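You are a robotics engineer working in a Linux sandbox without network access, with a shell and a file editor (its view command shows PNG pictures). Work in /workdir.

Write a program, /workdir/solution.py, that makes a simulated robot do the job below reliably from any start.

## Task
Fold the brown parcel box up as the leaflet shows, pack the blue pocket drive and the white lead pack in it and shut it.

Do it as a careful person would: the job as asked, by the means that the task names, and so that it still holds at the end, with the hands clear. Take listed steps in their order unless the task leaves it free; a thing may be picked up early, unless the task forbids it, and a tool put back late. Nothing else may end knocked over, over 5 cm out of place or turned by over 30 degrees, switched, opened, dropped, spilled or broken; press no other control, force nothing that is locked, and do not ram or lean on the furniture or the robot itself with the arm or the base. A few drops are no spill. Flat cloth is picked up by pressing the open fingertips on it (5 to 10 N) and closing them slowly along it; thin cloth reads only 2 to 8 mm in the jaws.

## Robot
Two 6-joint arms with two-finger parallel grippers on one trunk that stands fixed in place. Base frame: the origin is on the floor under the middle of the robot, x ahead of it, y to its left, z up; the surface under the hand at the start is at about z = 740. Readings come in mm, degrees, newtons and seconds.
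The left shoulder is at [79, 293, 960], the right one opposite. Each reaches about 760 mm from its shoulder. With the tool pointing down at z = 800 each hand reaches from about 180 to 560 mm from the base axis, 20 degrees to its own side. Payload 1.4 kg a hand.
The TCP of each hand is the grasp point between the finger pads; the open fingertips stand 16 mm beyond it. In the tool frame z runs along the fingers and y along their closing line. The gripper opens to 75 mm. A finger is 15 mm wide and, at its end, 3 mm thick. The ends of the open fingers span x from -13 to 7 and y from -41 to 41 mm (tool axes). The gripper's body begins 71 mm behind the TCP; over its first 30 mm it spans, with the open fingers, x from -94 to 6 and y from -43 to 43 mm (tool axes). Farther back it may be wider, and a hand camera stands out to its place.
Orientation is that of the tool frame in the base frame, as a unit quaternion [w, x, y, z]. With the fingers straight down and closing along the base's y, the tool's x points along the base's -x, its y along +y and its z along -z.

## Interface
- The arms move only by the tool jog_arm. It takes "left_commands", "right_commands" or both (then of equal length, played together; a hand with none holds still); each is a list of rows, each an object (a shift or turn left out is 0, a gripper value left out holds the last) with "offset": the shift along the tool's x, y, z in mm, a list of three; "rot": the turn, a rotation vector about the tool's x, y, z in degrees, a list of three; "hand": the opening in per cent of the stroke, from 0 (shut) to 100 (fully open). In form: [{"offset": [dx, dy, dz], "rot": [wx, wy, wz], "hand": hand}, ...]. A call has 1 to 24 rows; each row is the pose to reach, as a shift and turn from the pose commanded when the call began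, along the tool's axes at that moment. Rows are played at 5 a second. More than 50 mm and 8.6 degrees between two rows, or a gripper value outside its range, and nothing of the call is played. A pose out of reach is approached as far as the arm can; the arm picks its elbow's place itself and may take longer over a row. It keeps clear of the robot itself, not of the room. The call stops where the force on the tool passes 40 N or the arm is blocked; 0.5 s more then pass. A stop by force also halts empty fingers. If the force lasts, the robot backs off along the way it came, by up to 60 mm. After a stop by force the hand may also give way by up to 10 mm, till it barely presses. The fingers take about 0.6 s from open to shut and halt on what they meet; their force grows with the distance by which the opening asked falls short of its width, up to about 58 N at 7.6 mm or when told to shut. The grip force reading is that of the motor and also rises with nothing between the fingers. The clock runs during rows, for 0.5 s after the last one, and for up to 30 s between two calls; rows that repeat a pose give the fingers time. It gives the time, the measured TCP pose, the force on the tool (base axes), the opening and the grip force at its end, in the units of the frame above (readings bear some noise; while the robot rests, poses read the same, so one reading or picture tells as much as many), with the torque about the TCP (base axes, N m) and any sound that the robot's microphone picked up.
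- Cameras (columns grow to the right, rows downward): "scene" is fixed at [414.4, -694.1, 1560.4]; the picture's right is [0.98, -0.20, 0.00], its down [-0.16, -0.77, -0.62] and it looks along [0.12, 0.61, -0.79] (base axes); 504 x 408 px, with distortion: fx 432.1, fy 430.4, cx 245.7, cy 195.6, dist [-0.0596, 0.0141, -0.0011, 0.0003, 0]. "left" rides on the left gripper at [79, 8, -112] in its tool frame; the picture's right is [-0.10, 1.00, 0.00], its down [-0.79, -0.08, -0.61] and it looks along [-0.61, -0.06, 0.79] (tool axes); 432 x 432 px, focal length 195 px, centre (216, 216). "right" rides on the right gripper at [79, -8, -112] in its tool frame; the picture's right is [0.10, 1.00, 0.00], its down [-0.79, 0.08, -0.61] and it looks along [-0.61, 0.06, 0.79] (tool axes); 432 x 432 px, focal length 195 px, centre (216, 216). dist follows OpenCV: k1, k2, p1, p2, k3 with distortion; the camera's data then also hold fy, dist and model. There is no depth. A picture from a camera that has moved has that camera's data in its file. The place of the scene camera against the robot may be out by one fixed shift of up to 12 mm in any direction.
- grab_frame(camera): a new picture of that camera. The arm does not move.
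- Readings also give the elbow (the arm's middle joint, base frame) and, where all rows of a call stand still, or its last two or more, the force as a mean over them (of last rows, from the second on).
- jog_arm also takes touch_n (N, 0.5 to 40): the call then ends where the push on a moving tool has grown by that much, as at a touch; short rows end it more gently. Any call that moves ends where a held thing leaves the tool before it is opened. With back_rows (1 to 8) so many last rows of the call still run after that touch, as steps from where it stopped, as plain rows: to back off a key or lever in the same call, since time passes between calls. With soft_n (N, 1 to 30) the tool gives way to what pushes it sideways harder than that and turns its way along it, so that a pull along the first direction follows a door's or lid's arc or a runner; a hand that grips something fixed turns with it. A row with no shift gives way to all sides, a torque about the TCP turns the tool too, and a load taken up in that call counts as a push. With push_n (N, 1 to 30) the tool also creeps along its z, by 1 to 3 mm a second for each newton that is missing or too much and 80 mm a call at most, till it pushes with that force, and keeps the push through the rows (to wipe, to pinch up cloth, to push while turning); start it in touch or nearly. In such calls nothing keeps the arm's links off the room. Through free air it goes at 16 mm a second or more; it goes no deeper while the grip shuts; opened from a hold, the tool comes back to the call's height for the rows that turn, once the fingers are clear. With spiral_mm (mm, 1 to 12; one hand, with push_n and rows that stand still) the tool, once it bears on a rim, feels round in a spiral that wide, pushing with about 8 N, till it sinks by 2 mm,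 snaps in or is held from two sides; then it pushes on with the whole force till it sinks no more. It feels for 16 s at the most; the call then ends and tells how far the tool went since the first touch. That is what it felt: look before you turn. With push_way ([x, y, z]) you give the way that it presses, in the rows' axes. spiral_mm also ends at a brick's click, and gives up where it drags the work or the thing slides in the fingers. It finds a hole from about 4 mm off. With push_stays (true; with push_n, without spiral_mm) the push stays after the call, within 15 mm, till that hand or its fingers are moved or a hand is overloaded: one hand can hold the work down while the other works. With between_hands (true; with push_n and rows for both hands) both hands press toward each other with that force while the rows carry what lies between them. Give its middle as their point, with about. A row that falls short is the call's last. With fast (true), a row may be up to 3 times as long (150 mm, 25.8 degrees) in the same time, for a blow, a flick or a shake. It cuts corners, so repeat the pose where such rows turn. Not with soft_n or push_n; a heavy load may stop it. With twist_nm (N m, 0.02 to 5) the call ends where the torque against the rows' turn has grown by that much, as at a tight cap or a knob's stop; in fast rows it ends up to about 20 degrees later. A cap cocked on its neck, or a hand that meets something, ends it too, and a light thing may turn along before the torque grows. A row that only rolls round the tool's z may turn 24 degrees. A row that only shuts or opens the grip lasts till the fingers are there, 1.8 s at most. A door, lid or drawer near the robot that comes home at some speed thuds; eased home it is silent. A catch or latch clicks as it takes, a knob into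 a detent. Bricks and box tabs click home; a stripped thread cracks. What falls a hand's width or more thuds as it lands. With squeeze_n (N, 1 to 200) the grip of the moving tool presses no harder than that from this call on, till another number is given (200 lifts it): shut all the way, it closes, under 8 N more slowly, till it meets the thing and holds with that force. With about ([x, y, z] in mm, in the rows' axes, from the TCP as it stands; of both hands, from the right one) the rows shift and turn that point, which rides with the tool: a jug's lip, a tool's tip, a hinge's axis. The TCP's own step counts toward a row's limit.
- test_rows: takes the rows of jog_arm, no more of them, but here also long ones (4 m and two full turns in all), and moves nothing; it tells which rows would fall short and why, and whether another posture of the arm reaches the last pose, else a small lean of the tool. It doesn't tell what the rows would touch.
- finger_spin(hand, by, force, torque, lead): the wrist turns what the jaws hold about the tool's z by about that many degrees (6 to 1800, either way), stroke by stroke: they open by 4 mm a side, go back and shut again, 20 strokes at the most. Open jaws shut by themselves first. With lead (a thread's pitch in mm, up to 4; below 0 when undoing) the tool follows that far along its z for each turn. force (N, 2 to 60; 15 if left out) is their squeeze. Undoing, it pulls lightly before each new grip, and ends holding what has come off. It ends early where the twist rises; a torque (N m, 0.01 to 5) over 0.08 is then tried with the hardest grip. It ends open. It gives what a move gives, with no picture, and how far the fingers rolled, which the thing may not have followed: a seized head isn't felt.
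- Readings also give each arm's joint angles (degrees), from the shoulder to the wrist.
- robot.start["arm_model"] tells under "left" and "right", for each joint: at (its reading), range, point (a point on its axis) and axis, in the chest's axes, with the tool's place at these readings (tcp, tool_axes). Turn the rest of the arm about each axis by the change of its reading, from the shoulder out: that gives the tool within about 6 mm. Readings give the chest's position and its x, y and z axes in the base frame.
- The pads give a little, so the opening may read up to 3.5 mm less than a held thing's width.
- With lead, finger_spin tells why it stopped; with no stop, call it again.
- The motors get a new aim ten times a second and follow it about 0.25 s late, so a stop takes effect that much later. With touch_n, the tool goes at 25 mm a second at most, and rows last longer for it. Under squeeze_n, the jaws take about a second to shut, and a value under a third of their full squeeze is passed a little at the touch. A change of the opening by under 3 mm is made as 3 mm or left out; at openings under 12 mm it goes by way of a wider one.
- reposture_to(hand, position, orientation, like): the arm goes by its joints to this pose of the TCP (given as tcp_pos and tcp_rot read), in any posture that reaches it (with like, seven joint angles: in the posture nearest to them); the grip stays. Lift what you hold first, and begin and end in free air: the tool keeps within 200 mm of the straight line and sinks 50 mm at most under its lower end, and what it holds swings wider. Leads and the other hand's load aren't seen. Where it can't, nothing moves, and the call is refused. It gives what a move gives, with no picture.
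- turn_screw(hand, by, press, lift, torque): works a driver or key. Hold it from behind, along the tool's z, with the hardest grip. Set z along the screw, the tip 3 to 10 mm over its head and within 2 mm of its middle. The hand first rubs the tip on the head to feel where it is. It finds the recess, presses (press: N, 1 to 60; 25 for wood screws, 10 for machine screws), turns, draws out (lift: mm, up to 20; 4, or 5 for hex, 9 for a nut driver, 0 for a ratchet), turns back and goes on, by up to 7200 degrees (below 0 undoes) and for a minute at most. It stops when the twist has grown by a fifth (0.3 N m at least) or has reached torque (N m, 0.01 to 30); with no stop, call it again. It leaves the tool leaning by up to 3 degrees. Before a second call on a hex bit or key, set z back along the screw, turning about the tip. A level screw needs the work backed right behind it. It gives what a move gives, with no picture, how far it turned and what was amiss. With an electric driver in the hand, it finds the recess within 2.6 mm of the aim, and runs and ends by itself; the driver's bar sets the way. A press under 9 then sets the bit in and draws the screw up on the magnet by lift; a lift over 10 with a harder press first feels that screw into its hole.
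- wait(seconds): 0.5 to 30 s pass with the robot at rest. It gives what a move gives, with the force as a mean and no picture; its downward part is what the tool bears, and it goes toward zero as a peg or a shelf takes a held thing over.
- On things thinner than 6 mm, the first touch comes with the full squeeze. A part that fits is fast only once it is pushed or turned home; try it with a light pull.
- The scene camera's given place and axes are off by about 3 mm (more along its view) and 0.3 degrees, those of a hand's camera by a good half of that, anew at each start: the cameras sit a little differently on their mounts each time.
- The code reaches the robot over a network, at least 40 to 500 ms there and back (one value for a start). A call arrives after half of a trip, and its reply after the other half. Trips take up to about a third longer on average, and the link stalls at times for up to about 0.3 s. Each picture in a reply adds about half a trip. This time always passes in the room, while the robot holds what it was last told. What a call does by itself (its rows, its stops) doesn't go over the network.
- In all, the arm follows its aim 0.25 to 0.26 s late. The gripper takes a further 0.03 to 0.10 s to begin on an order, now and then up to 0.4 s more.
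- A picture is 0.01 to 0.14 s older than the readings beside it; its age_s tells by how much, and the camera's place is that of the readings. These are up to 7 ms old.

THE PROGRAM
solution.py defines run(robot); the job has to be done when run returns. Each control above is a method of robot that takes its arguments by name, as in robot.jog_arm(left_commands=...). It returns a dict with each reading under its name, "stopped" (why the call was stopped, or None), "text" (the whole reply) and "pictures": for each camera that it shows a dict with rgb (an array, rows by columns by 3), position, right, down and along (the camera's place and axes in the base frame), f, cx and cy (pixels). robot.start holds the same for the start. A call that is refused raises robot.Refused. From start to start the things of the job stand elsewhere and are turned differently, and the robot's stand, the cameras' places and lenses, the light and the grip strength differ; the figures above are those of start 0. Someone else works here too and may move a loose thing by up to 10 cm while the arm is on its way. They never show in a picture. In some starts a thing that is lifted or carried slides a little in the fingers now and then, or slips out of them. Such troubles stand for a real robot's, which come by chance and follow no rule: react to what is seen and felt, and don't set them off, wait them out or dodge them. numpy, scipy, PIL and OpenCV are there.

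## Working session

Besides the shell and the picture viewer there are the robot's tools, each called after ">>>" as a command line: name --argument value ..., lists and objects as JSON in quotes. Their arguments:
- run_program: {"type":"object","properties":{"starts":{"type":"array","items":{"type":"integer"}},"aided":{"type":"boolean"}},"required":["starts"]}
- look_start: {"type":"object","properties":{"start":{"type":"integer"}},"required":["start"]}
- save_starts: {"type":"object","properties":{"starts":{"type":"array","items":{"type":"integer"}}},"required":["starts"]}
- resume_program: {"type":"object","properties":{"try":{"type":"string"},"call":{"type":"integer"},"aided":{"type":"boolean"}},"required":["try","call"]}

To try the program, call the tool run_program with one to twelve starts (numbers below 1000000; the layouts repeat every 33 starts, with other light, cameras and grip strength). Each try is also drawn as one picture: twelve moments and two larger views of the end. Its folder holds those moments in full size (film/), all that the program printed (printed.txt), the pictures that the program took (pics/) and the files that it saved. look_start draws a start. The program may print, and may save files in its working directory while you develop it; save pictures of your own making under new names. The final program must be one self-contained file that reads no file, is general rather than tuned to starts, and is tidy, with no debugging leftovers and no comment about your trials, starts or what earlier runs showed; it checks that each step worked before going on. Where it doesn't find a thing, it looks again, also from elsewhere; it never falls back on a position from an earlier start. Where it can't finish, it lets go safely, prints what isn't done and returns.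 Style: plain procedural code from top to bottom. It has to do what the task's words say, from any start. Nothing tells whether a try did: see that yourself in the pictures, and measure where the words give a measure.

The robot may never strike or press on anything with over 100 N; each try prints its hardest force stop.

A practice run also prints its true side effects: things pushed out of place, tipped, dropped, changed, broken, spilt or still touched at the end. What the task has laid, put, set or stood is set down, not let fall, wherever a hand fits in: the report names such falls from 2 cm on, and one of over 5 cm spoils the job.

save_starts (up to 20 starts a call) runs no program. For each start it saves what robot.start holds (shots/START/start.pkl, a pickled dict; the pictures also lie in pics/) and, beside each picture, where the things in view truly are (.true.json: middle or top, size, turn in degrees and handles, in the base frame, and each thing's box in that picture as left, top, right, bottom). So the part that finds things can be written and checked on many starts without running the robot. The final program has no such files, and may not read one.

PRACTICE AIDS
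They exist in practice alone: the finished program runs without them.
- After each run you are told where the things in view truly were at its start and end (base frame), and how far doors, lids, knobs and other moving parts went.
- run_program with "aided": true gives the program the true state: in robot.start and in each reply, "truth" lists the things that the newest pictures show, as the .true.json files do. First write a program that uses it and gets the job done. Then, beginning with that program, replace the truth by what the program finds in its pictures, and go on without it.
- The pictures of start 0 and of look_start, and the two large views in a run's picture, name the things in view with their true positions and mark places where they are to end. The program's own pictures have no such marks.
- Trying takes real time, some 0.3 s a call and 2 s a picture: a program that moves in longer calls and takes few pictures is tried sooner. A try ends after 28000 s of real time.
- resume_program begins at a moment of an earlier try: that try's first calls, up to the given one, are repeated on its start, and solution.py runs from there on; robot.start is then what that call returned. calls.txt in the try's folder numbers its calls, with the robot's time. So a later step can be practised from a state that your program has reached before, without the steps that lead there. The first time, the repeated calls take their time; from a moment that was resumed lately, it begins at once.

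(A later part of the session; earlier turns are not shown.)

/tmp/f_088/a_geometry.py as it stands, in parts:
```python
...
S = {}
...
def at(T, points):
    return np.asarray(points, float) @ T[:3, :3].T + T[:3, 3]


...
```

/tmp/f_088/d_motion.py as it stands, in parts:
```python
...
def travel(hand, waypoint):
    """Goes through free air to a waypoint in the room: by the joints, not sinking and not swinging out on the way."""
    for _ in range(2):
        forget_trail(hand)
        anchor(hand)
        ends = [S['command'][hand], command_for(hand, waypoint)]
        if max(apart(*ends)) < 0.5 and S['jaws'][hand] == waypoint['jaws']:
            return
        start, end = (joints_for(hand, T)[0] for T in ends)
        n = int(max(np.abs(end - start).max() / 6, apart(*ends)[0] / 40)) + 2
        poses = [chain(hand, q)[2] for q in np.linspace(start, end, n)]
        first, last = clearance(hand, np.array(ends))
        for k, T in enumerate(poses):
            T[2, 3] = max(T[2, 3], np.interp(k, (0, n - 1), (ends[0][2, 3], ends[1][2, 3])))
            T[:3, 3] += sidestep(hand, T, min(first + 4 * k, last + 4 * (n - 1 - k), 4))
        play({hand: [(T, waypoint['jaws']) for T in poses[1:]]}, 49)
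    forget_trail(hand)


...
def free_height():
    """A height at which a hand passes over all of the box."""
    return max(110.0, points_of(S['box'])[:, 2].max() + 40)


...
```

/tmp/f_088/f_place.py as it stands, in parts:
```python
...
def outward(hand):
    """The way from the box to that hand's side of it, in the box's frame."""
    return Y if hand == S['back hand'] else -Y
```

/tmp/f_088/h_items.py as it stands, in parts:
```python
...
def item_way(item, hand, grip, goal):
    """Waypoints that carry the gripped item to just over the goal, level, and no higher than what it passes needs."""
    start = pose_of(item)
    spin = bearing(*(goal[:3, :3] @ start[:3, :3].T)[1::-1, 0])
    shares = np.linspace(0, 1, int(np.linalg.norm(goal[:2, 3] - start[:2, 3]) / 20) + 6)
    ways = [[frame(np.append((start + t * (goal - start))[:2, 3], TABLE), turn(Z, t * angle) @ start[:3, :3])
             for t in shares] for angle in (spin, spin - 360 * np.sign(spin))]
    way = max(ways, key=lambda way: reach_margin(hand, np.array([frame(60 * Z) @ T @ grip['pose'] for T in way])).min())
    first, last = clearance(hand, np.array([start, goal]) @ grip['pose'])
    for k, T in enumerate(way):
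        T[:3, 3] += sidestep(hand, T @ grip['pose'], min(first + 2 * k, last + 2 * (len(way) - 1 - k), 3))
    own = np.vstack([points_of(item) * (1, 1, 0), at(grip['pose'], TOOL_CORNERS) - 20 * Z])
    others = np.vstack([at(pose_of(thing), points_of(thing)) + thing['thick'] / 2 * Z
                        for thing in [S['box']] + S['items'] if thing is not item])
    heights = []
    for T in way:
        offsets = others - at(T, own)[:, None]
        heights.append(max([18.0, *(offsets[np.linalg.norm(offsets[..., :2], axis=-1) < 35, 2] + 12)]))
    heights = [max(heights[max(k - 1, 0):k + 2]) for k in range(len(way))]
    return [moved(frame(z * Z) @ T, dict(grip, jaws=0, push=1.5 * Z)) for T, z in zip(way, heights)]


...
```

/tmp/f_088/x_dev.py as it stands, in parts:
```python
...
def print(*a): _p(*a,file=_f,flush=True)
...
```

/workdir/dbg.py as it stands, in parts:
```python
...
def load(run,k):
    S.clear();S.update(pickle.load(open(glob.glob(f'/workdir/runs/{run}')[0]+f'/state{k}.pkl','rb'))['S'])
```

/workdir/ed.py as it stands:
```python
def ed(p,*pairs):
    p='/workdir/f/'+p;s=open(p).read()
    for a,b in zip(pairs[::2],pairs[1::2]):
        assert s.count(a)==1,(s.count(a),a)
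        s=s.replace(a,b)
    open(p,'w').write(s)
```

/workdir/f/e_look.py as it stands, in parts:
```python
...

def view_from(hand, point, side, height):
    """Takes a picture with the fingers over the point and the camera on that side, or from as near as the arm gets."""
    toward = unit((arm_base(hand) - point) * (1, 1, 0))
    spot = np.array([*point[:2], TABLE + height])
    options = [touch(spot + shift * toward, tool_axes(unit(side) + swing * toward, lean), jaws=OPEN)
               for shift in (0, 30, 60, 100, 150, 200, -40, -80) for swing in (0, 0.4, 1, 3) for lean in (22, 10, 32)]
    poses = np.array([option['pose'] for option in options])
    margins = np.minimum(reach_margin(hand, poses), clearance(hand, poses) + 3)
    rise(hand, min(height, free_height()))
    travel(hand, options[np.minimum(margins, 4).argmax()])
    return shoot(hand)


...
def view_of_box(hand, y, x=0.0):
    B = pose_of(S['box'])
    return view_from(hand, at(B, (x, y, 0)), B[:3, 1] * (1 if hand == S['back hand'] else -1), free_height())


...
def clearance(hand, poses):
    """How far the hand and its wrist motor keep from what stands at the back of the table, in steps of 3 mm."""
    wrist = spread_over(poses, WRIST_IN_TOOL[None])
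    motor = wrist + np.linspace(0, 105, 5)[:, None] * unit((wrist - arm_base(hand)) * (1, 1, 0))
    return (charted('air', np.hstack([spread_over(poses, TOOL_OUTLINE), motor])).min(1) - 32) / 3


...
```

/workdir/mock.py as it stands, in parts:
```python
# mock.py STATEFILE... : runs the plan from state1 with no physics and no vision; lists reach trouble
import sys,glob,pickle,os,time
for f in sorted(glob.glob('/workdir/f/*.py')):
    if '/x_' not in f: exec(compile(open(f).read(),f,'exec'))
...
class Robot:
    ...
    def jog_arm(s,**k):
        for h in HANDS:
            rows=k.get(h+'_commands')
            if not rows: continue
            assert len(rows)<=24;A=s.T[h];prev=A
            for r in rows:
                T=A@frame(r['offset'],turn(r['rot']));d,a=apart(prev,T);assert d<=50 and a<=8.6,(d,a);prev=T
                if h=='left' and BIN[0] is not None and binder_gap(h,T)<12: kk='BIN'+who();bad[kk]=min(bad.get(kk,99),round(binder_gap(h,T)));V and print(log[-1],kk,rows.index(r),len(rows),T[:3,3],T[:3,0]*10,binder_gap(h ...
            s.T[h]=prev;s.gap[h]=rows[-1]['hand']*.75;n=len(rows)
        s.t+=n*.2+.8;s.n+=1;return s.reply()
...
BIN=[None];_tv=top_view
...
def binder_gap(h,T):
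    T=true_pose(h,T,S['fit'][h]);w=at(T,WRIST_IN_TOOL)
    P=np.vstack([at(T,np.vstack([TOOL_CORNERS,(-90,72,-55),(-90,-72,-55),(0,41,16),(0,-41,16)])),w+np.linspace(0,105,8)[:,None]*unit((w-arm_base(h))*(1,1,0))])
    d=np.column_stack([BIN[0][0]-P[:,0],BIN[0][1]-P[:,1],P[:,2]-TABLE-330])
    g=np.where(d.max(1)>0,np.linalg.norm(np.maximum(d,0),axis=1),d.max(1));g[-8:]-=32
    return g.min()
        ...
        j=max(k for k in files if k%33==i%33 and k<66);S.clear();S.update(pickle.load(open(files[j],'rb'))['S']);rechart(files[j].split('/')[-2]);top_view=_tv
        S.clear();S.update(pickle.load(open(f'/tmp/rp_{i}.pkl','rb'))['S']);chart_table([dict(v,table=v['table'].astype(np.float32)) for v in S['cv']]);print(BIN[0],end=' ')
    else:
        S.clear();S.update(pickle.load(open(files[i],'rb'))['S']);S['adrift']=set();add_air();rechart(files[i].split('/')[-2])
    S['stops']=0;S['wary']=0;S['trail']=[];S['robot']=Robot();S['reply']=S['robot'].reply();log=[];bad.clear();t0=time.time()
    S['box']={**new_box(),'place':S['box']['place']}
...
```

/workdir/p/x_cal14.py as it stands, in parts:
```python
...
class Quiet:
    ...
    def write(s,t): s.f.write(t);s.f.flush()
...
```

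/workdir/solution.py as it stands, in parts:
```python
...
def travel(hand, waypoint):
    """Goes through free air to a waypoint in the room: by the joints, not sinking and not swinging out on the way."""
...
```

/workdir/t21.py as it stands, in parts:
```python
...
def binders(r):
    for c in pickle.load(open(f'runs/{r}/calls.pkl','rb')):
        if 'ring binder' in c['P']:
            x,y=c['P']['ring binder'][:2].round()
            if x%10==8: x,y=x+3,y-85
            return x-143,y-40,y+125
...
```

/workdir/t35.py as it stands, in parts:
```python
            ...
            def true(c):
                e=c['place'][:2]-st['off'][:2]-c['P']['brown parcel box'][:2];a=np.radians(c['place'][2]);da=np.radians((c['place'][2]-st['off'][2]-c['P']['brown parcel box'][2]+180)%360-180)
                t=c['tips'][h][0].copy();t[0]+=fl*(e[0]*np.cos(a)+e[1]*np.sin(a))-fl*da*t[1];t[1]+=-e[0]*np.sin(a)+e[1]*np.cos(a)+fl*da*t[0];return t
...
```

```bash
cd /workdir; export OMP_NUM_THREADS=1 OPENBLAS_NUM_THREADS=1; python3 - <<'E'
s=open('mock.py').read()
s=s.replace("np.linspace(0,105,8)[:,None]","np.linspace(0,85,8)[:,None]")
s=s.replace(";print(BIN[0],end=' ')","")
s=s.replace("    S['stops']=0;","""    x,y=min(pickle.load(open('/tmp/binders.pkl','rb'))[i%33]);x,y=(x+3,y-85) if x%10==8 else (x,y)
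    tr=[t['centre'] for t in json.load(open(f'shots/{i%33}/pics/000_scene.true.json'))['things'] if t['name']=='brown parcel box'][0]
    off=S['box']['place'][:2]-tr[:2];BIN[0]=np.array([x-143,y-40])+(off if abs(off).max()<15 else 0)
    S['stops']=0;""").replace("import sys,","import json,sys,").replace("binder_gap(h,T)<12","binder_gap(h,T)<16")
open('mock.py','w').write(s)
E
time (python3 mock.py 153 145 146 152 144 155 54 53 46 47 35 37 42 > /tmp/m1.txt 2>&1 & python3 mock.py 33 34 43 56 58 59 60 62 63 64 51 > /tmp/m2.txt 2>&1; wait); cat /tmp/m1.txt /tmp/m2.txt | sed -e 's/|2 .*|7/.. |7/'
```

```text
153 |1 move_[440 210 45] pull_[473 102 75] move_[290 210 45] home[388 -84 180] .. |7 move_[425 -88 0] move_[353 -88 0] |8 {'BINcall:5<travel:106<view_from:24': 3} t 1127 pics 94 cpu 12
145 |1 home[396 -84 180] .. |7 move_[433 -88 0] move_[361 -88 0] |8 {'BINcall:5<take:85<take:48': 6, 'BINcall:5<take:94<take:48': 6, 'BINcall:5<take:95<take:48': 6, 'BINcall:5<move_item:129<w:55': 6} t 1029 pics 91 cpu 7
146 |1 home[388 -72 180] .. |7 move_[401 -100 0] move_[329 -100 0] |8 {'l:move_item:129<w:55<act:195': -2} t 1075 pics 91 cpu 11
152 |1 move_[365 375 105] home[380 84 174] .. |7 move_[409 0 6] move_[338 -8 6] |8 {'BINcall:5<travel:106<roll_over:385': 10, 'BINcall:5<roll_over:388<lock:407': 10, 'BINcall:5<lock:415<fold_front:422': 3, 'BINcall:5<travel:106<view_from:24': 10} t 1219 pics 98 cpu 22
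144 |1 move_[440 195 60] home[396 -84 180] .. |7 move_[433 -88 0] pull_[476 245 135] move_[361 -88 0] |8 carry[396 -84 174]  t 1123 pics 97 cpu 18
155 |1 home[396 -96 186] .. |7 move_[425 -100 0] pull_[471 184 175] move_[353 -100 0] |8 carry[396 -84 174]  t 1131 pics 97 cpu 17
54 |1 move_[410 210 45] pull_[472 105 75] move_[275 180 30] home[388 -84 180] .. |7 move_[425 -88 0] move_[353 -88 0] |8 {'BINcall:5<travel:106<view_from:24': 5, 'BINcall:5<travel:106<take:84': 8} t 1125 pics 94 cpu 12
53 |1 move_[260 375 15] move_[380 405 105] home[388 108 174] .. |7 move_[417 0 6] move_[346 -8 6] |8  t 1165 pics 95 cpu 20
46 |1 home[388 -84 180] .. |7 move_[425 -88 0] move_[353 -88 0] |8 {'BINcall:5<take:85<take:48': 0, 'BINcall:5<take:94<take:48': 0, 'BINcall:5<take:95<take:48': 0, 'BINcall:5<move_item:129<w:55': -1} t 1026 pics 91 cpu 8
47 |1 home[388 -72 180] .. |7 carry[364 -60 174] move_[400 -68 -6] move_[329 -60 -6] |8 {'l:move_item:129<w:55<act:195': -2} t 1094 pics 92 cpu 14
35 |1 home[388 -84 180] .. |7 move_[416 -92 -6] move_[345 -84 -6] |8  t 1116 pics 94 cpu 23
37 |1 home[388 -84 180] .. |7 move_[425 -88 0] move_[353 -88 0] |8  t 1045 pics 92 cpu 16
42 |1 home[388 -84 180] .. |7 move_[425 -88 0] pull_[408 242 65] move_[353 -88 0] |8 carry[388 -84 174]  t 1064 pics 93 cpu 8
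rss 171
33 |1 home[396 -84 180] .. |7 move_[433 -88 0] pull_[562 145 115] move_[361 -88 0] |8 carry[396 -84 174]  t 1068 pics 94 cpu 9
34 |1 move_[485 285 90] home[444 -12 180] .. |7 move_[489 -24 6] pull_[603 99 40] move_[418 -32 6] |8 carry[444 -12 180]  t 1323 pics 101 cpu 33
43 |1 home[380 -96 180] .. |7 move_[417 -100 0] move_[345 -100 0] |8 carry[380 -96 174]  t 1058 pics 91 cpu 7
56 |1 home[388 -108 186] .. |7 move_[417 -112 0] pull_[475 175 170] move_[345 -112 0] |8 carry[388 -84 174]  t 1101 pics 96 cpu 13
58 |1 move_[470 285 165] move_[575 225 15] home[444 -24 180] .. |7 move_[489 -52 0] move_[417 -52 0] |8  t 1296 pics 99 cpu 29
59 |1 move_[515 150 60] home[388 -84 180] .. |7 move_[425 -88 0] pull_[506 88 5] move_[353 -88 0] |8 carry[388 -84 174]  t 1101 pics 95 cpu 15
60 |1 home[388 -96 186] .. |7 move_[425 -100 0] pull_[515 141 25] move_[353 -100 0] |8 carry[388 -84 174]  t 1096 pics 96 cpu 16
62 |1 move_[365 210 120] move_[515 150 60] home[388 -84 180] .. |7 move_[425 -88 0] move_[353 -88 0] |8  t 1078 pics 94 cpu 16
63 |1 move_[260 315 0] move_[485 330 90] home[380 72 174] .. |7 move_[417 -12 6] move_[346 -20 6] |8 {'BINcall:5<travel:106<take:84': 6, 'BINcall:5<move_item:129<w:55': 7, 'BINcall:5<travel:106<act:186': -5, 'BINcall:5<act:187<fold_ear:194': -5, 'BINcall:5<travel:106<act:183': 2, 'BINcall:5<act:184<fold_ear:194': 2, 'BINcall:5<act:185<fold_ear:194': 4, 'BINcall:5<act:192<fold_ear:194': 2, 'BINcall:5<rise:134<view_from:23': 2, 'BINcall:5<travel:106<view_from:24': 3} t 1246 pics 97 cpu 25
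64 |1 move_[305 195 180] home[388 -84 180] .. |7 move_[417 -100 180] move_[345 -100 0] |8 carry[388 -84 174]  t 1077 pics 94 cpu 16
51 |1 move_[320 210 60] home[388 -84 180] .. |7 move_[425 -88 0] move_[353 -88 0] |8  t 1061 pics 93 cpu 15
rss 140
real	3m14.994s
user	6m18.769s
sys	0m1.661s
```

```bash
cd /workdir; export OMP_NUM_THREADS=1 OPENBLAS_NUM_THREADS=1; sed -e "s#/workdir/f/\*.py#/tmp/f_088/*.py#" mock.py > mock_old.py; (V=1 python3 mock_old.py 153 | cut -c1-260 | tail -40) ; V=1 python3 mock.py 63 | cut -c1-200 | grep fold_ear | head -12; grep -n "def ear_needs" -A32 f/g_fold.py
```

```text
move_[440 210  45] BINcall:5<travel:106<view_from:24 4 14 [486. 145. 873.] [-5.  7. -4.] 4.366091436651345 [-0.]
move_[440 210  45] BINcall:5<travel:106<view_from:24 5 14 [508. 123. 873.] [-5.  8. -4.] -14.241816551932825 [4.]
move_[440 210  45] BINcall:5<travel:106<view_from:24 6 14 [509. 115. 873.] [-5.  8. -5.] -11.202906762780817 [4.]
move_[440 210  45] BINcall:5<travel:106<view_from:24 7 14 [508. 113. 872.] [-4.  8. -5.] -11.700422652680032 [4.]
move_[440 210  45] BINcall:5<travel:106<view_from:24 8 14 [507. 111. 871.] [-4.  8. -5.] -10.927035782966385 [4.]
move_[440 210  45] BINcall:5<travel:106<view_from:24 9 14 [532.  86. 870.] [-4.  8. -5.] -0.11342837431640973 [-2.]
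move_[440 210  45] BINcall:5<travel:106<view_from:24 10 14 [557.  61. 869.] [-3.  8. -5.] 13.030841772315412 [4.]
move_[440 210  45] BINcall:5<travel:106<view_from:24 11 14 [565.  59. 867.] [-3.  8. -5.] 8.36774718093671 [5.]
move_[440 210  45] BINcall:5<travel:106<view_from:24 12 14 [571.  69. 864.] [-3.  8. -5.] -7.406676910317149 [3.]
move_[440 210  45] BINcall:5<travel:106<view_from:24 12 14 [571.  69. 864.] [-3.  8. -5.] -7.406676910317149 [3.]
move_[440 210  45] BINcall:5<travel:106<drag:94 0 17 [578.  65. 862.] [-2.  8. -5.] 0.09678377180624409 [5.]
move_[440 210  45] BINcall:5<travel:106<drag:94 1 17 [585.  61. 861.] [-1.  8. -5.] 7.654791235474619 [6.]
move_[440 210  45] BINcall:5<travel:106<drag:94 2 17 [590.  57. 859.] [-1.  9. -5.] 15.257966975904552 [5.]
move_[440 210  45] BINcall:5<travel:106<view_from:24 16 19 [480. 127. 865.] [ 0.  9. -4.] 10.108522087001433 [7.]
move_[440 210  45] BINcall:5<travel:106<view_from:24 17 19 [475. 130. 865.] [-0.  9. -4.] 3.5686086913942034 [7.]
move_[440 210  45] BINcall:5<travel:106<view_from:24 17 19 [475. 130. 865.] [-0.  9. -4.] 3.5686086913942034 [7.]
pull_[473 102  75] BINcall:5<travel:106<take:84 0 15 [473. 130. 865.] [-1.  9. -4.] 6.570761487286752 [9.]
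pull_[473 102  75] BINcall:5<travel:106<take:84 1 15 [471. 130. 865.] [-2.  9. -3.] 9.838548476275037 [10.]
pull_[473 102  75] BINcall:5<travel:106<take:84 2 15 [469. 130. 865.] [-3.  9. -3.] 13.313445359358887 [11.]
153 |1 move_[440 210 45] pull_[473 102 75] move_[290 210 45] home[388 -84 180] |2 |3 carry[388 -84 180] |4 |5 |6 |7 move_[425 -88 0] move_[353 -88 0] |8 {'BINcall:5<travel:106<view_from:24': -14, 'BINcall:5<travel:106<drag:94': 0, 'BINcall:5<travel:106<take:84
rss 139
carry[380  72 174] BINcall:5<act:187<fold_ear:194 0 14 [515. 164. 835.] [ 3.  9. -4.] -5.1644480543125155 [-3.]
carry[380  72 174] BINcall:5<act:187<fold_ear:194 1 14 [515. 164. 805.] [ 3.  9. -4.] -5.160363235878094 [-3.]
carry[380  72 174] BINcall:5<act:187<fold_ear:194 2 14 [514. 164. 785.] [ 3.  9. -4.] -5.157508461555949 [-3.]
carry[380  72 174] BINcall:5<act:187<fold_ear:194 3 14 [502. 173. 785.] [ 3.  9. -4.] 6.824373565623432 [-1.]
carry[380  72 174] BINcall:5<act:187<fold_ear:194 4 14 [496. 176. 784.] [ 3.  9. -4.] 11.817670123745529 [0.]
carry[380  72 174] BINcall:5<act:184<fold_ear:194 0 6 [476. 102. 848.] [ 1.  8. -6.] 1.5851144043265677 [10.]
carry[380  72 174] BINcall:5<act:184<fold_ear:194 1 6 [475. 102. 828.] [ 1.  8. -6.] 2.188008576057591 [10.]
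carry[380  72 174] BINcall:5<act:184<fold_ear:194 2 6 [473. 102. 808.] [ 1.  8. -6.] 2.8498702883885016 [10.]
carry[380  72 174] BINcall:5<act:184<fold_ear:194 3 6 [472. 102. 793.] [ 1.  8. -6.] 3.386471416420548 [10.]
carry[380  72 174] BINcall:5<act:184<fold_ear:194 4 6 [471. 102. 778.] [ 1.  8. -6.] 3.9527046219864843 [10.]
carry[380  72 174] BINcall:5<act:184<fold_ear:194 4 6 [471. 102. 778.] [ 1.  8. -6.] 3.9527046219864843 [10.]
carry[380  72 174] BINcall:5<act:185<fold_ear:194 0 7 [471. 102. 778.] [ 1.  8. -6.] 3.9527046219864843 [10.]
157:def ear_needs(end, s):
158-    _, holder, worker, clamp, sweep, squeeze, back = ear_job(end, s)
159-    return {holder: clamp, worker: sweep + squeeze + back}
160-
161-
162-def look_with_both(creases=None, front=-130, back=130):
163-    look_at_box({S['front hand']: front, S['back hand']: back}, creases)
164-
165-
166-def fold_ear(end, s):
167-    box, name = S['box'], ear_job(end, s)[0]
168-    limits, strokes, least = [box['angles'][name] - 12, box['angles'][name] + 12], [], [79.5]
169-
170-    def done():
171-        side = box['angles']['side' + MARK[s]]
172-        look_with_both({name: limits, 'side' + MARK[s]: (side - 10, side + 5)})
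173-        return box['angles'][name] >= (83 if len(strokes) < 3 else 78)
174-
175-    def act():
176-        if box['angles']['side' + MARK[s]] < least[-1] and box['angles']['front ear' + MARK[s]] < 30:
177-            least.append(72)
178-            return fold_alone('side' + MARK[s], 81.5, 14)
179-        ready_for([ear_needs(end, s)])
180-        _, holder, worker, clamp, sweep, squeeze, back = ear_job(end, s)
181-        limits[:] = min(box['angles'][name], 40) - 15, 110
182-        make_room(worker)
183-        go_to(holder, clamp[0])
184-        follow({holder: clamp[:3]}, 30)
185-        follow({holder: clamp[3:4] * 4 + clamp[4:]}, squeeze_n=200)
186-        go_to(worker, sweep[0])
187-        follow({worker: sweep})
188-        follow({worker: squeeze}, squeeze_n=25)
189-        follow({worker: back})
```

```bash
cd /workdir; export OMP_NUM_THREADS=1 OPENBLAS_NUM_THREADS=1; PYTHONPATH=. python3 - <<'E'
from ed import ed
ed('e_look.py',"def view_from(hand, point, side, height):","def view_from(hand, point, side, height, spare=9):",
"clearance(hand, poses) + 3)","clearance(hand, poses) + 4 - spare)",
"""    return view_from(hand, at(B, (x, y, 0)), B[:3, 1] * (1 if hand == S['back hand'] else -1), free_height())""",
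"""    return view_from(hand, at(B, (x, y, 0)), B[:3, :3] @ outward(hand), free_height(), 1)""")
ed('d_motion.py',"last + 4 * (n - 1 - k), 4))","last + 4 * (n - 1 - k), 8))")
ed('h_items.py',"last + 2 * (len(way) - 1 - k), 3))","last + 2 * (len(way) - 1 - k), 6))")
E
grep -n "view_from(" f/[a-h]*.py f/z*.py
time (python3 mock.py 153 145 146 152 148 133 54 135 140 154 > /tmp/m1.txt 2>&1 & python3 mock.py 33 34 56 58 59 60 62 63 64 65 57 61 > /tmp/m2.txt 2>&1; wait); cat /tmp/m1.txt /tmp/m2.txt | sed -e 's/|2 .*|7/.. |7/'
```

```text
f/e_look.py:15:def view_from(hand, point, side, height, spare=9):
f/e_look.py:143:    return view_from(hand, at(B, (x, y, 0)), B[:3, :3] @ outward(hand), free_height(), 1)
f/e_look.py:158:    views = [shoot('scene')] + [view_from(hand, B[:3, 3] + 170 * SIDE[hand] * Y, SIDE[hand] * Y, 200) for hand in HANDS]
f/e_look.py:171:    return view_from(hand, np.array([*spot, TABLE]), SIDE[hand] * Y, 200)
f/h_items.py:37:    view = view_from(hand, pose_of(item)[:3, 3] + 20 * SIDE[hand] * Y, SIDE[hand] * Y, free_height())
153 |1 move_[440 210 45] pull_[473 102 75] move_[290 210 45] home[388 -84 180] .. |7 move_[425 -88 0] move_[353 -88 0] |8  t 1127 pics 94 cpu 11
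145 |1 home[396 -84 180] .. |7 move_[433 -88 0] move_[361 -88 0] |8 {'BINcall:5<take:85<take:48': 6, 'BINcall:5<take:94<take:48': 6, 'BINcall:5<take:95<take:48': 6, 'BINcall:5<move_item:129<w:55': 6} t 1029 pics 91 cpu 6
146 |1 home[388 -72 180] .. |7 move_[401 -100 0] move_[329 -100 0] |8 {'l:move_item:129<w:55<act:195': -2} t 1075 pics 91 cpu 10
152 |1 move_[365 375 105] home[380 84 174] .. |7 move_[409 0 6] move_[338 -8 6] |8 {'BINcall:5<travel:106<roll_over:385': 10, 'BINcall:5<roll_over:388<lock:407': 10, 'BINcall:5<lock:415<fold_front:422': 3, 'BINcall:5<travel:106<view_from:24': 10} t 1221 pics 98 cpu 22
148 |1 move_[560 300 165] home[476 24 180] .. |7 move_[505 -24 6] pull_[570 186 170] pull_[456 213 170] move_[434 -32 6] |8 carry[476 24 180]  t 1574 pics 111 cpu 46
133 |1 move_[590 240 135] home[444 -12 180] .. |7 move_[489 -24 6] pull_[607 96 40] move_[418 -32 6] |8 carry[444 -12 180]  t 1298 pics 101 cpu 26
54 |1 move_[410 210 45] pull_[472 105 75] move_[275 180 30] home[388 -84 180] .. |7 move_[425 -88 0] move_[353 -88 0] |8  t 1127 pics 94 cpu 10
135 |1 home[428 -132 6] .. |7 carry[428 -132 6] move_[464 -124 6] carry[412 -120 6] move_[377 -120 6] |8  t 1242 pics 97 cpu 22
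140 |1 home[388 -96 0] .. |7 carry[388 -96 360] move_[425 -92 0] carry[388 -96 366] move_[353 -96 6] |8  t 1171 pics 97 cpu 18
154 |1 home[428 -48 180] .. |7 pull_[534 142 160] move_[465 -52 0] pull_[539 231 80] move_[393 -52 0] |8  t 1207 pics 100 cpu 18
rss 175
33 |1 home[396 -84 180] .. |7 move_[433 -88 0] pull_[562 145 115] move_[361 -88 0] |8 carry[396 -84 174]  t 1067 pics 94 cpu 8
34 |1 move_[485 285 90] home[444 -12 180] .. |7 move_[489 -24 6] pull_[603 99 40] move_[418 -32 6] |8 carry[444 -12 180]  t 1323 pics 101 cpu 29
56 |1 home[388 -108 186] .. |7 move_[417 -112 0] pull_[475 175 170] move_[345 -112 0] |8 carry[388 -84 174]  t 1101 pics 96 cpu 13
58 |1 move_[470 285 165] move_[575 225 15] home[444 -24 180] .. |7 move_[489 -52 0] move_[417 -52 0] |8  t 1296 pics 99 cpu 27
59 |1 move_[515 150 60] home[388 -84 180] .. |7 move_[425 -88 0] pull_[506 88 5] move_[353 -88 0] |8 carry[388 -84 174]  t 1099 pics 95 cpu 13
60 |1 home[388 -96 186] .. |7 move_[425 -100 0] pull_[515 141 25] move_[353 -100 0] |8 carry[388 -84 174]  t 1096 pics 96 cpu 15
62 |1 move_[365 210 120] move_[515 150 60] home[388 -84 180] .. |7 move_[425 -88 0] move_[353 -88 0] |8  t 1078 pics 94 cpu 15
63 |1 move_[260 315 0] move_[485 330 90] home[380 72 174] .. |7 move_[417 -12 6] move_[346 -20 6] |8 {'BINcall:5<travel:106<take:84': 16, 'BINcall:5<move_item:129<w:55': 7, 'BINcall:5<travel:106<act:186': -5, 'BINcall:5<act:187<fold_ear:194': -5, 'BINcall:5<travel:106<act:183': 2, 'BINcall:5<act:184<fold_ear:194': 2, 'BINcall:5<act:185<fold_ear:194': 4, 'BINcall:5<act:192<fold_ear:194': 2, 'BINcall:5<rise:134<view_from:23': 2, 'BINcall:5<travel:106<view_from:24': 3} t 1247 pics 97 cpu 22
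64 |1 move_[305 195 180] home[388 -84 180] .. |7 move_[417 -100 180] move_[345 -100 0] |8 carry[388 -84 174]  t 1077 pics 94 cpu 14
65 |1 home[388 -84 180] .. |7 move_[425 -88 0] move_[353 -88 0] |8 carry[388 -84 174]  t 1061 pics 92 cpu 7
57 |1 move_[320 195 180] home[388 -84 180] .. |7 move_[425 -88 180] move_[353 -88 0] |8  t 1052 pics 92 cpu 8
61 |1 home[396 -72 180] .. |7 move_[433 -76 0] move_[361 -76 0] |8  t 1082 pics 93 cpu 13
rss 140
real	3m8.823s
user	6m5.036s
sys	0m4.881s
```

```bash
cd /workdir; python3 mk.py final; awk 'length>120' solution.py; python3 -m py_compile solution.py && echo ok; diff /tmp/final_088.py solution.py; cp solution.py /tmp/final_089.py; rm -rf /tmp/f_089; cp -r f /tmp/f_089
```

```text
ok
659c659
<             T[:3, 3] += sidestep(hand, T, min(first + 4 * k, last + 4 * (n - 1 - k), 4))
---
>             T[:3, 3] += sidestep(hand, T, min(first + 4 * k, last + 4 * (n - 1 - k), 8))
746c746
< def view_from(hand, point, side, height):
---
> def view_from(hand, point, side, height, spare=9):
753c753
<     margins = np.minimum(reach_margin(hand, poses), clearance(hand, poses) + 3)
---
>     margins = np.minimum(reach_margin(hand, poses), clearance(hand, poses) + 4 - spare)
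874c874
<     return view_from(hand, at(B, (x, y, 0)), B[:3, 1] * (1 if hand == S['back hand'] else -1), free_height())
---
>     return view_from(hand, at(B, (x, y, 0)), B[:3, :3] @ outward(hand), free_height(), 1)
927c927,928
<     free = opened(top_view(views, 'table') > 0.7, 5)
---
>     # Seen from afar one pixel spans much of the table, so the rim of each view's mask does not count.
>     free = opened(top_view([dict(view, table=cv2.blur(view['table'], (7, 7))) for view in views], 'table') > 0.7, 5)
968c969
<     motor = wrist + 105 * unit((wrist - arm_base(hand)) * (1, 1, 0))
---
>     motor = wrist + np.linspace(0, 105, 5)[:, None] * unit((wrist - arm_base(hand)) * (1, 1, 0))
1845c1846
<         T[:3, 3] += sidestep(hand, T @ grip['pose'], min(first + 2 * k, last + 2 * (len(way) - 1 - k), 3))
---
>         T[:3, 3] += sidestep(hand, T @ grip['pose'], min(first + 2 * k, last + 2 * (len(way) - 1 - k), 6))
```

>>> run_program --starts '[186,156,157,158,159,160,161,162,163,164,165,185]'

```text
start 186: the program ran to its end; ended at 1118 s after 539 calls; force stops 2, the hardest at 46 N; side effects: none; picture: runs/091_start186/film.png
truly, at the start (base frame, mm): brown parcel box middle [362.0, -195.0, 741.0], turned -169.0 degrees; blue pocket drive middle [573.0, 36.0, 748.0], turned -12.0 degrees; brown parcel box inside top [363.0, -197.0, 743.0], turned -169.0 degrees; white lead pack middle [435.0, 114.0, 750.0], turned 129.0 degrees; brown parcel box back wall middle [383.0, -300.0, 741.0], turned to -0.0 degrees (shut 90.0, open 0.0); brown parcel box right side middle [256.0, -216.0, 741.0], turned to 0.0 degrees (shut 90.0, open 0.0); brown parcel box left side middle [469.0, -174.0, 741.0], turned to 0.0 degrees (shut 90.0,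 open 0.0); brown parcel box right back ear middle [276.0, -320.0, 741.0], turned to 0.0 degrees (shut 90.0, open 0.0); brown parcel box left back ear middle [489.0, -278.0, 741.0], turned to 0.0 degrees (shut 90.0, open 0.0); brown parcel box lid middle [402.0, -399.0, 741.0], turned to 0.0 degrees (shut 90.0, open 0.0); brown parcel box front wall middle [342.0, -91.0, 741.0], turned to -0.0 degrees (shut 90.0, open 0.0); brown parcel box wall top middle [336.0, -64.0, 741.0], turned to -0.0 degrees (shut 90.0, open 0.0); brown parcel box right lid wing middle [306.0, -421.0, 741.0], turned to 0.0 degrees (shut 90.0, open 0.0); brown parcel box left lid wing middle [499.0, -383.0, 741.0], turned to 0.0 degrees (shut 90.0, open 0.0); brown parcel box right front ear middle [235.0, -111.0, 741.0], turned to -0.0 degrees (shut 90.0, open 0.0); brown parcel box left front ear middle [448.0, -69.0, 741.0], turned to -0.0 degrees (shut 90.0, open 0.0)
truly, at the end (base frame, mm): brown parcel box back wall middle [399.0, -171.0, 766.0], turned to 87.4 degrees (shut 90.0, open 0.0); brown parcel box lid middle [401.0, -96.0, 791.0], turned to 92.1 degrees (shut 90.0, open 0.0); brown parcel box right lid wing middle [321.0, -91.0, 772.0], turned to 90.6 degrees (shut 90.0, open 0.0); brown parcel box right side middle [317.0, -87.0, 766.0], turned to 89.3 degrees (shut 90.0, open 0.0); leaflet middle [672.0, -264.0, 873.0], turned -96.0 degrees; brown parcel box wall top middle [402.0, -10.0, 791.0], turned to 88.1 degrees (shut 90.0, open 0.0); brown parcel box left side middle [485.0, -90.0, 766.0], turned to 89.3 degrees (shut 90.0, open 0.0); ring binder middle [728.0, 260.0, 899.0], turned -90.0 degrees; brown parcel box front wall middle [402.0, -7.0, 766.0], turned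 to 89.4 degrees (shut 90.0, open 0.0); brown parcel box inner wall middle [402.0, -14.0, 767.0], turned to 91.1 degrees (shut 90.0, open 0.0); brown parcel box lid flap middle [402.0, -18.0, 772.0], turned to 87.5 degrees (shut 90.0, open 0.0)
truly, parts that move: brown parcel box back wall turns from 90 (shut) to 0 (open) degrees: -0 at the start, -0.4 to 90.5 on the way, 87.4 at the end; brown parcel box right side turns from 90 (shut) to 0 (open) degrees: 0 at the start, 0 to 136 on the way, 89.3 at the end; brown parcel box left side turns from 90 (shut) to 0 (open) degrees: 0 at the start, 0 to 131.1 on the way, 89.3 at the end; brown parcel box right back ear turns from 90 (shut) to 0 (open) degrees: 0 at the start, -1.3 to 171.6 on the way, 89.6 at the end; brown parcel box left back ear turns from 90 (shut) to 0 (open) degrees: 0 at the start, -1.8 to 172 on the way, 89.6 at the end; brown parcel box lid turns from 90 (shut) to 0 (open) degrees: 0 at the start, -0.3 to 92.1 on the way, 92.1 at the end; brown parcel box front wall turns from 90 (shut) to 0 (open) degrees: -0 at the start, -0 to 93.2 on the way, 89.4 at the end; brown parcel box wall top turns from 90 (shut) to 0 (open) degrees: -0 at the start, -0.1 to 92.5 on the way, 88.1 at the end
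Folding the flap: stopped in row 5 (right hand): the force on the tool passed its limit at 40 N (the readings are from after the stop); the commanded pose is now the measured one.
Folding the wing-: stopped in row 15 (right hand): the force on the tool passed its limit at 46 N (the readings are from after the stop); the commanded pose is now the measured one.
The box is folded, packed and shut.

start 156: the program ran to its end; ended at 1026 s after 463 calls; force stops 0; side effects: none; picture: runs/091_start156/film.png
truly, at the start (base frame, mm): brown parcel box middle [478.0, -90.0, 741.0], turned 146.0 degrees; blue pocket drive middle [496.0, 194.0, 748.0], turned -133.0 degrees; brown parcel box inside top [477.0, -91.0, 743.0], turned 146.0 degrees; white lead pack middle [371.0, 123.0, 750.0], turned -102.0 degrees; brown parcel box right back ear middle [329.0, -116.0, 741.0], turned to 0.0 degrees (shut 90.0, open 0.0); brown parcel box right lid wing middle [278.0, -208.0, 741.0], turned to 0.0 degrees (shut 90.0, open 0.0); brown parcel box back wall middle [418.0, -178.0, 741.0], turned to -0.0 degrees (shut 90.0, open 0.0); brown parcel box right side middle [388.0, -29.0, 741.0], turned to 0.0 degrees (shut 90.0, open 0.0); brown parcel box lid middle [361.0, -261.0, 741.0], turned to 0.0 degrees (shut 90.0, open 0.0); brown parcel box lid flap middle [307.0, -341.0, 741.0], turned to 0.0 degrees (shut 90.0, open 0.0); brown parcel box left back ear middle [508.0, -238.0, 741.0], turned to 0.0 degrees (shut 90.0, open 0.0); brown parcel box right front ear middle [449.0, 60.0, 741.0], turned to -0.0 degrees (shut 90.0, open 0.0); brown parcel box left lid wing middle [440.0, -319.0, 741.0], turned to 0.0 degrees (shut 90.0, open 0.0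); brown parcel box front wall middle [538.0, -2.0, 741.0], turned to -0.0 degrees (shut 90.0, open 0.0); brown parcel box left side middle [568.0, -151.0, 741.0], turned to 0.0 degrees (shut 90.0, open 0.0); brown parcel box wall top middle [553.0, 21.0, 741.0], turned to -0.0 degrees (shut 90.0, open 0.0)
truly, at the end (base frame, mm): brown parcel box back wall middle [385.0, -172.0, 766.0], turned to 87.5 degrees (shut 90.0, open 0.0); brown parcel box lid middle [392.0, -97.0, 788.0], turned to 94.4 degrees (shut 90.0, open 0.0); brown parcel box right side middle [310.0, -82.0, 766.0], turned to 90.0 degrees (shut 90.0, open 0.0); brown parcel box left side middle [477.0, -98.0, 766.0], turned to 89.6 degrees (shut 90.0, open 0.0); brown parcel box wall top middle [401.0, -12.0, 791.0], turned to 87.4 degrees (shut 90.0, open 0.0); brown parcel box front wall middle [401.0, -8.0, 766.0], turned to 89.4 degrees (shut 90.0, open 0.0); brown parcel box inner wall middle [401.0, -16.0, 767.0], turned to 91.8 degrees (shut 90.0, open 0.0)
truly, parts that move: brown parcel box right back ear turns from 90 (shut) to 0 (open) degrees: 0 at the start, -1.3 to 172 on the way, 89.4 at the end; brown parcel box right lid wing turns from 90 (shut) to 0 (open) degrees: 0 at the start, 0 to 129.2 on the way, 89.6 at the end; brown parcel box back wall turns from 90 (shut) to 0 (open) degrees: -0 at the start, -0.3 to 90.6 on the way, 87.5 at the end; brown parcel box right side turns from 90 (shut) to 0 (open) degrees: 0 at the start, 0 to 130.3 on the way, 90 at the end; brown parcel box lid turns from 90 (shut) to 0 (open) degrees: 0 at the start, -0.5 to 94.4 on the way, 94.4 at the end; brown parcel box lid flap turns from 90 (shut) to 0 (open) degrees: 0 at the start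, 0 to 105.8 on the way, 85.3 at the end; brown parcel box left back ear turns from 90 (shut) to 0 (open) degrees: 0 at the start, -1.3 to 172 on the way, 89.4 at the end; brown parcel box right front ear turns from 90 (shut) to 0 (open) degrees: -0 at the start, -1.3 to 172 on the way, 89.6 at the end
The box is folded, packed and shut.

start 157: the program ran to its end; ended at 1399 s after 585 calls; force stops 2, the hardest at 45 N; side effects: none; picture: runs/091_start157/film.png
truly, at the start (base frame, mm): brown parcel box middle [512.0, -196.0, 741.0], turned 180.0 degrees; blue pocket drive middle [536.0, 103.0, 748.0], turned 95.0 degrees; brown parcel box inside top [512.0, -198.0, 743.0], turned 180.0 degrees; white lead pack middle [426.0, 194.0, 750.0], turned -101.0 degrees; brown parcel box right lid wing middle [412.0, -406.0, 741.0], turned to 0.0 degrees (shut 90.0, open 0.0); brown parcel box right back ear middle [403.0, -301.0, 741.0], turned to 0.0 degrees (shut 90.0, open 0.0); brown parcel box lid flap middle [510.0, -500.0, 741.0], turned to 0.0 degrees (shut 90.0, open 0.0); brown parcel box lid middle [511.0, -403.0, 741.0], turned to 0.0 degrees (shut 90.0, open 0.0); brown parcel box back wall middle [511.0, -302.0, 741.0], turned to -0.0 degrees (shut 90.0, open 0.0); brown parcel box right side middle [403.0, -196.0, 741.0], turned to 0.0 degrees (shut 90.0, open 0.0)
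truly, at the end (base frame, mm): brown parcel box inside top [449.0, -18.0, 743.0], turned 179.0 degrees; brown parcel box wall top middle [449.0, 62.0, 791.0], turned to 88.7 degrees (shut 90.0, open 0.0); brown parcel box front wall middle [449.0, 66.0, 766.0], turned to 89.4 degrees (shut 90.0, open 0.0); brown parcel box lid flap middle [449.0, 54.0, 768.0], turned to 86.5 degrees (shut 90.0, open 0.0); brown parcel box back wall middle [448.0, -99.0, 766.0], turned to 87.8 degrees (shut 90.0, open 0.0); brown parcel box right side middle [365.0, -16.0, 766.0], turned to 89.9 degrees (shut 90.0, open 0.0); brown parcel box right lid wing middle [369.0, -20.0, 770.0], turned to 90.8 degrees (shut 90.0, open 0.0)
truly, parts that move: brown parcel box right lid wing turns from 90 (shut) to 0 (open) degrees: 0 at the start, 0 to 129.1 on the way, 90.8 at the end; brown parcel box right back ear turns from 90 (shut) to 0 (open) degrees: 0 at the start, -1.4 to 172 on the way, 91.1 at the end; brown parcel box lid flap turns from 90 (shut) to 0 (open) degrees: 0 at the start, 0 to 136.5 on the way, 86.5 at the end; brown parcel box lid turns from 90 (shut) to 0 (open) degrees: 0 at the start, -0.3 to 93.3 on the way, 93.3 at the end; brown parcel box back wall turns from 90 (shut) to 0 (open) degrees: -0 at the start, -0.6 to 90.5 on the way, 87.8 at the end; brown parcel box right side turns from 90 (shut) to 0 (open) degrees: 0 at the start, 0 to 135.5 on the way, 89.9 at the end; brown parcel box left back ear turns from 90 (shut) to 0 (open) degrees: 0 at the start, -1.3 to 172 on the way, 92.3 at the end; brown parcel box left side turns from 90 (shut) to 0 (open) degrees: 0 at the start, 0 to 135 on the way, 89.5 at the end
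Locking the front wall: stopped in row 15 (left hand): the force on the tool passed its limit at 42 N (the readings are from after the stop); the commanded pose is now the measured one.
The box is folded, packed and shut.

start 158: the program ran to its end; ended at 1178 s after 578 calls; force stops 2, the hardest at 40 N; side effects: none; picture: runs/091_start158/film.png
truly, at the start (base frame, mm): brown parcel box middle [415.0, -285.0, 741.0], turned 168.0 degrees; blue pocket drive middle [585.0, -8.0, 748.0], turned 94.0 degrees; brown parcel box inside top [414.0, -287.0, 743.0], turned 168.0 degrees; white lead pack middle [449.0, -2.0, 750.0], turned 145.0 degrees; brown parcel box right side middle [309.0, -262.0, 741.0], turned to 0.0 degrees (shut 90.0, open 0.0); brown parcel box right front ear middle [332.0, -157.0, 741.0], turned to -0.0 degrees (shut 90.0, open 0.0); brown parcel box right back ear middle [286.0, -365.0, 741.0], turned to 0.0 degrees (shut 90.0, open 0.0); brown parcel box front wall middle [437.0, -181.0, 741.0], turned to -0.0 degrees (shut 90.0, open 0.0); brown parcel box back wall middle [392.0, -389.0, 741.0], turned to -0.0 degrees (shut 90.0, open 0.0); brown parcel box wall top middle [443.0, -154.0, 741.0], turned to -0.0 degrees (shut 90.0, open 0.0); brown parcel box inner wall middle [449.0, -127.0, 741.0], turned to 0.0 degrees (shut 90.0, open 0.0); brown parcel box right lid wing middle [274.0, -469.0, 741.0], turned to 0.0 degrees (shut 90.0, open 0.0); brown parcel box left side middle [521.0, -308.0, 741.0], turned to 0.0 degrees (shut 90.0, open 0.0); brown parcel box lid middle [370.0, -487.0, 741.0], turned to 0.0 degrees (shut 90.0, open 0.0); brown parcel box left front ear middle [544.0, -203.0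, 741.0], turned to -0.0 degrees (shut 90.0, open 0.0); brown parcel box left back ear middle [498.0, -411.0, 741.0], turned to 0.0 degrees (shut 90.0, open 0.0)
truly, at the end (base frame, mm): brown parcel box back wall middle [363.0, -167.0, 766.0], turned to 87.4 degrees (shut 90.0, open 0.0); brown parcel box lid middle [370.0, -92.0, 791.0], turned to 92.3 degrees (shut 90.0, open 0.0); brown parcel box right side middle [287.0, -77.0, 766.0], turned to 89.7 degrees (shut 90.0, open 0.0); brown parcel box left side middle [455.0, -93.0, 766.0], turned to 89.3 degrees (shut 90.0, open 0.0); brown parcel box wall top middle [379.0, -7.0, 791.0], turned to 86.8 degrees (shut 90.0, open 0.0); brown parcel box front wall middle [379.0, -4.0, 766.0], turned to 89.4 degrees (shut 90.0, open 0.0); brown parcel box lid flap middle [378.0, -15.0, 771.0], turned to 87.3 degrees (shut 90.0, open 0.0); leaflet middle [717.0, -334.0, 873.0], turned -85.0 degrees
truly, parts that move: brown parcel box right side turns from 90 (shut) to 0 (open) degrees: 0 at the start, 0 to 128.4 on the way, 89.7 at the end; brown parcel box right front ear turns from 90 (shut) to 0 (open) degrees: -0 at the start, -1 to 172 on the way, 89.6 at the end; brown parcel box right back ear turns from 90 (shut) to 0 (open) degrees: 0 at the start, -1 to 172 on the way, 89.9 at the end; brown parcel box front wall turns from 90 (shut) to 0 (open) degrees: -0 at the start, -0 to 93 on the way, 89.4 at the end; brown parcel box back wall turns from 90 (shut) to 0 (open) degrees: -0 at the start, -0.5 to 90.5 on the way, 87.4 at the end; brown parcel box wall top turns from 90 (shut) to 0 (open) degrees: -0 at the start, -0.1 to 93.5 on the way, 86.8 at the end; brown parcel box inner wall turns from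 90 (shut) to 0 (open) degrees: 0 at the start, 0 to 110.2 on the way, 92.3 at the end; brown parcel box right lid wing turns from 90 (shut) to 0 (open) degrees: 0 at the start, 0 to 135.4 on the way, 89.6 at the end
Folding the side-: stopped in row 16 (right hand): the force on the tool passed its limit at 40 N (the readings are from after the stop); the commanded pose is now the measured one.
Folding the side+: stopped in row 5 (right hand): the force on the tool passed its limit at 40 N (the readings are from after the stop); the commanded pose is now the measured one.
The box is folded, packed and shut.

start 159: the program ran to its end; ended at 1040 s after 518 calls; force stops 1, the hardest at 40 N; side effects: none; picture: runs/091_start159/film.png
truly, at the start (base frame, mm): brown parcel box middle [493.0, -227.0, 741.0], turned 173.0 degrees; blue pocket drive middle [614.0, 74.0, 748.0], turned -64.0 degrees; brown parcel box inside top [493.0, -229.0, 743.0], turned 173.0 degrees; white lead pack middle [349.0, 182.0, 750.0], turned 155.0 degrees; brown parcel box right side middle [385.0, -214.0, 741.0], turned to 0.0 degrees (shut 90.0, open 0.0); brown parcel box right front ear middle [398.0, -107.0, 741.0], turned to -0.0 degrees (shut 90.0, open 0.0); brown parcel box right back ear middle [372.0, -319.0, 741.0], turned to 0.0 degrees (shut 90.0, open 0.0); brown parcel box front wall middle [506.0, -122.0, 741.0], turned to -0.0 degrees (shut 90.0, open 0.0); brown parcel box wall top middle [509.0, -94.0, 741.0], turned to -0.0 degrees (shut 90.0, open 0.0); brown parcel box inner wall middle [513.0, -67.0, 741.0], turned to 0.0 degrees (shut 90.0, open 0.0); brown parcel box back wall middle [480.0, -333.0, 741.0], turned to -0.0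 degrees (shut 90.0, open 0.0); brown parcel box left side middle [601.0, -241.0, 741.0], turned to 0.0 degrees (shut 90.0, open 0.0); brown parcel box right lid wing middle [369.0, -424.0, 741.0], turned to 0.0 degrees (shut 90.0, open 0.0); brown parcel box left front ear middle [614.0, -134.0, 741.0], turned to -0.0 degrees (shut 90.0, open 0.0); brown parcel box lid middle [467.0, -433.0, 741.0], turned to 0.0 degrees (shut 90.0, open 0.0); brown parcel box left back ear middle [587.0, -346.0, 741.0], turned to 0.0 degrees (shut 90.0, open 0.0)
truly, at the end (base frame, mm): brown parcel box back wall middle [378.0, -180.0, 766.0], turned to 87.5 degrees (shut 90.0, open 0.0); brown parcel box lid middle [386.0, -105.0, 790.0], turned to 93.0 degrees (shut 90.0, open 0.0); brown parcel box right lid wing middle [307.0, -93.0, 771.0], turned to 88.2 degrees (shut 90.0, open 0.0); brown parcel box right side middle [303.0, -89.0, 766.0], turned to 89.4 degrees (shut 90.0, open 0.0); brown parcel box left side middle [471.0, -106.0, 766.0], turned to 89.3 degrees (shut 90.0, open 0.0); brown parcel box wall top middle [395.0, -19.0, 791.0], turned to 86.5 degrees (shut 90.0, open 0.0); brown parcel box front wall middle [396.0, -16.0, 766.0], turned to 89.4 degrees (shut 90.0, open 0.0)
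truly, parts that move: brown parcel box right side turns from 90 (shut) to 0 (open) degrees: 0 at the start, 0 to 135.7 on the way, 89.4 at the end; brown parcel box right front ear turns from 90 (shut) to 0 (open) degrees: -0 at the start, -1.6 to 172 on the way, 89.6 at the end; brown parcel box right back ear turns from 90 (shut) to 0 (open) degrees: 0 at the start, -1.6 to 172 on the way, 89.4 at the end; brown parcel box front wall turns from 90 (shut) to 0 (open) degrees: -0 at the start, -0 to 92.7 on the way, 89.4 at the end; brown parcel box wall top turns from 90 (shut) to 0 (open) degrees: -0 at the start, -0.1 to 93.3 on the way, 86.5 at the end; brown parcel box inner wall turns from 90 (shut) to 0 (open) degrees: 0 at the start, -0.1 to 111.2 on the way, 92.7 at the end; brown parcel box back wall turns from 90 (shut) to 0 (open) degrees: -0 at the start, -0.6 to 90.6 on the way, 87.5 at the end; brown parcel box left side turns from 90 (shut) to 0 (open) degrees: 0 at the start, 0 to 135.2 on the way, 89.3 at the end
Folding the wing-: stopped in row 19 (right hand): the force on the tool passed its limit at 40 N (the readings are from after the stop); the commanded pose is now the measured one.
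The box is folded, packed and shut.

start 160: the program ran to its end; ended at 1077 s after 498 calls; force stops 2, the hardest at 50 N; side effects: none; picture: runs/091_start160/film.png
truly, at the start (base frame, mm): brown parcel box middle [466.0, -33.0, 741.0], turned -157.0 degrees; blue pocket drive middle [510.0, 269.0, 748.0], turned -119.0 degrees; brown parcel box inside top [466.0, -35.0, 743.0], turned -157.0 degrees; white lead pack middle [373.0, 348.0, 750.0], turned 14.0 degrees; brown parcel box right lid wing middle [455.0, -266.0, 741.0], turned to 0.0 degrees (shut 90.0, open 0.0); brown parcel box right back ear middle [406.0, -173.0, 741.0], turned to 0.0 degrees (shut 90.0, open 0.0); brown parcel box lid flap middle [582.0, -314.0, 741.0], turned to 0.0 degrees (shut 90.0, open 0.0); brown parcel box lid middle [545.0, -225.0, 741.0], turned to 0.0 degrees (shut 90.0, open 0.0); brown parcel box right side middle [365.0, -75.0, 741.0], turned to 0.0 degrees (shut 90.0, open 0.0); brown parcel box back wall middle [506.0, -132.0, 741.0], turned to -0.0 degrees (shut 90.0, open 0.0)
truly, at the end (base frame, mm): brown parcel box back wall middle [382.0, -159.0, 766.0], turned to 87.4 degrees (shut 90.0, open 0.0); brown parcel box lid middle [387.0, -84.0, 791.0], turned to 92.0 degrees (shut 90.0, open 0.0); brown parcel box right side middle [303.0, -72.0, 766.0], turned to 89.4 degrees (shut 90.0, open 0.0); brown parcel box wall top middle [392.0, 2.0, 791.0], turned to 88.2 degrees (shut 90.0, open 0.0); brown parcel box front wall middle [392.0, 5.0, 766.0], turned to 89.4 degrees (shut 90.0, open 0.0); brown parcel box left side middle [471.0, -82.0, 766.0], turned to 89.4 degrees (shut 90.0, open 0.0); brown parcel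 box lid flap middle [391.0, -7.0, 772.0], turned to 87.5 degrees (shut 90.0, open 0.0)
truly, parts that move: brown parcel box right lid wing turns from 90 (shut) to 0 (open) degrees: 0 at the start, 0 to 135 on the way, 91.1 at the end; brown parcel box right back ear turns from 90 (shut) to 0 (open) degrees: 0 at the start, -4.1 to 172 on the way, 89.7 at the end; brown parcel box lid flap turns from 90 (shut) to 0 (open) degrees: 0 at the start, 0 to 140.2 on the way, 87.5 at the end; brown parcel box lid turns from 90 (shut) to 0 (open) degrees: 0 at the start, -0.3 to 92 on the way, 92 at the end; brown parcel box right side turns from 90 (shut) to 0 (open) degrees: 0 at the start, 0 to 137.7 on the way, 89.4 at the end; brown parcel box back wall turns from 90 (shut) to 0 (open) degrees: -0 at the start, -0.4 to 90.5 on the way, 87.4 at the end; brown parcel box inner wall turns from 90 (shut) to 0 (open) degrees: 0 at the start, -0.1 to 109.2 on the way, 90.9 at the end; brown parcel box wall top turns from 90 (shut) to 0 (open) degrees: -0 at the start, -0.1 to 96.5 on the way, 88.2 at the end
Locking the front wall: stopped in row 15 (left hand): the force on the tool passed its limit at 41 N (the readings are from after the stop); the commanded pose is now the measured one.
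The box is folded, packed and shut.

start 161: the program ran to its end; ended at 1067 s after 523 calls; force stops 0; side effects: none; picture: runs/091_start161/film.png
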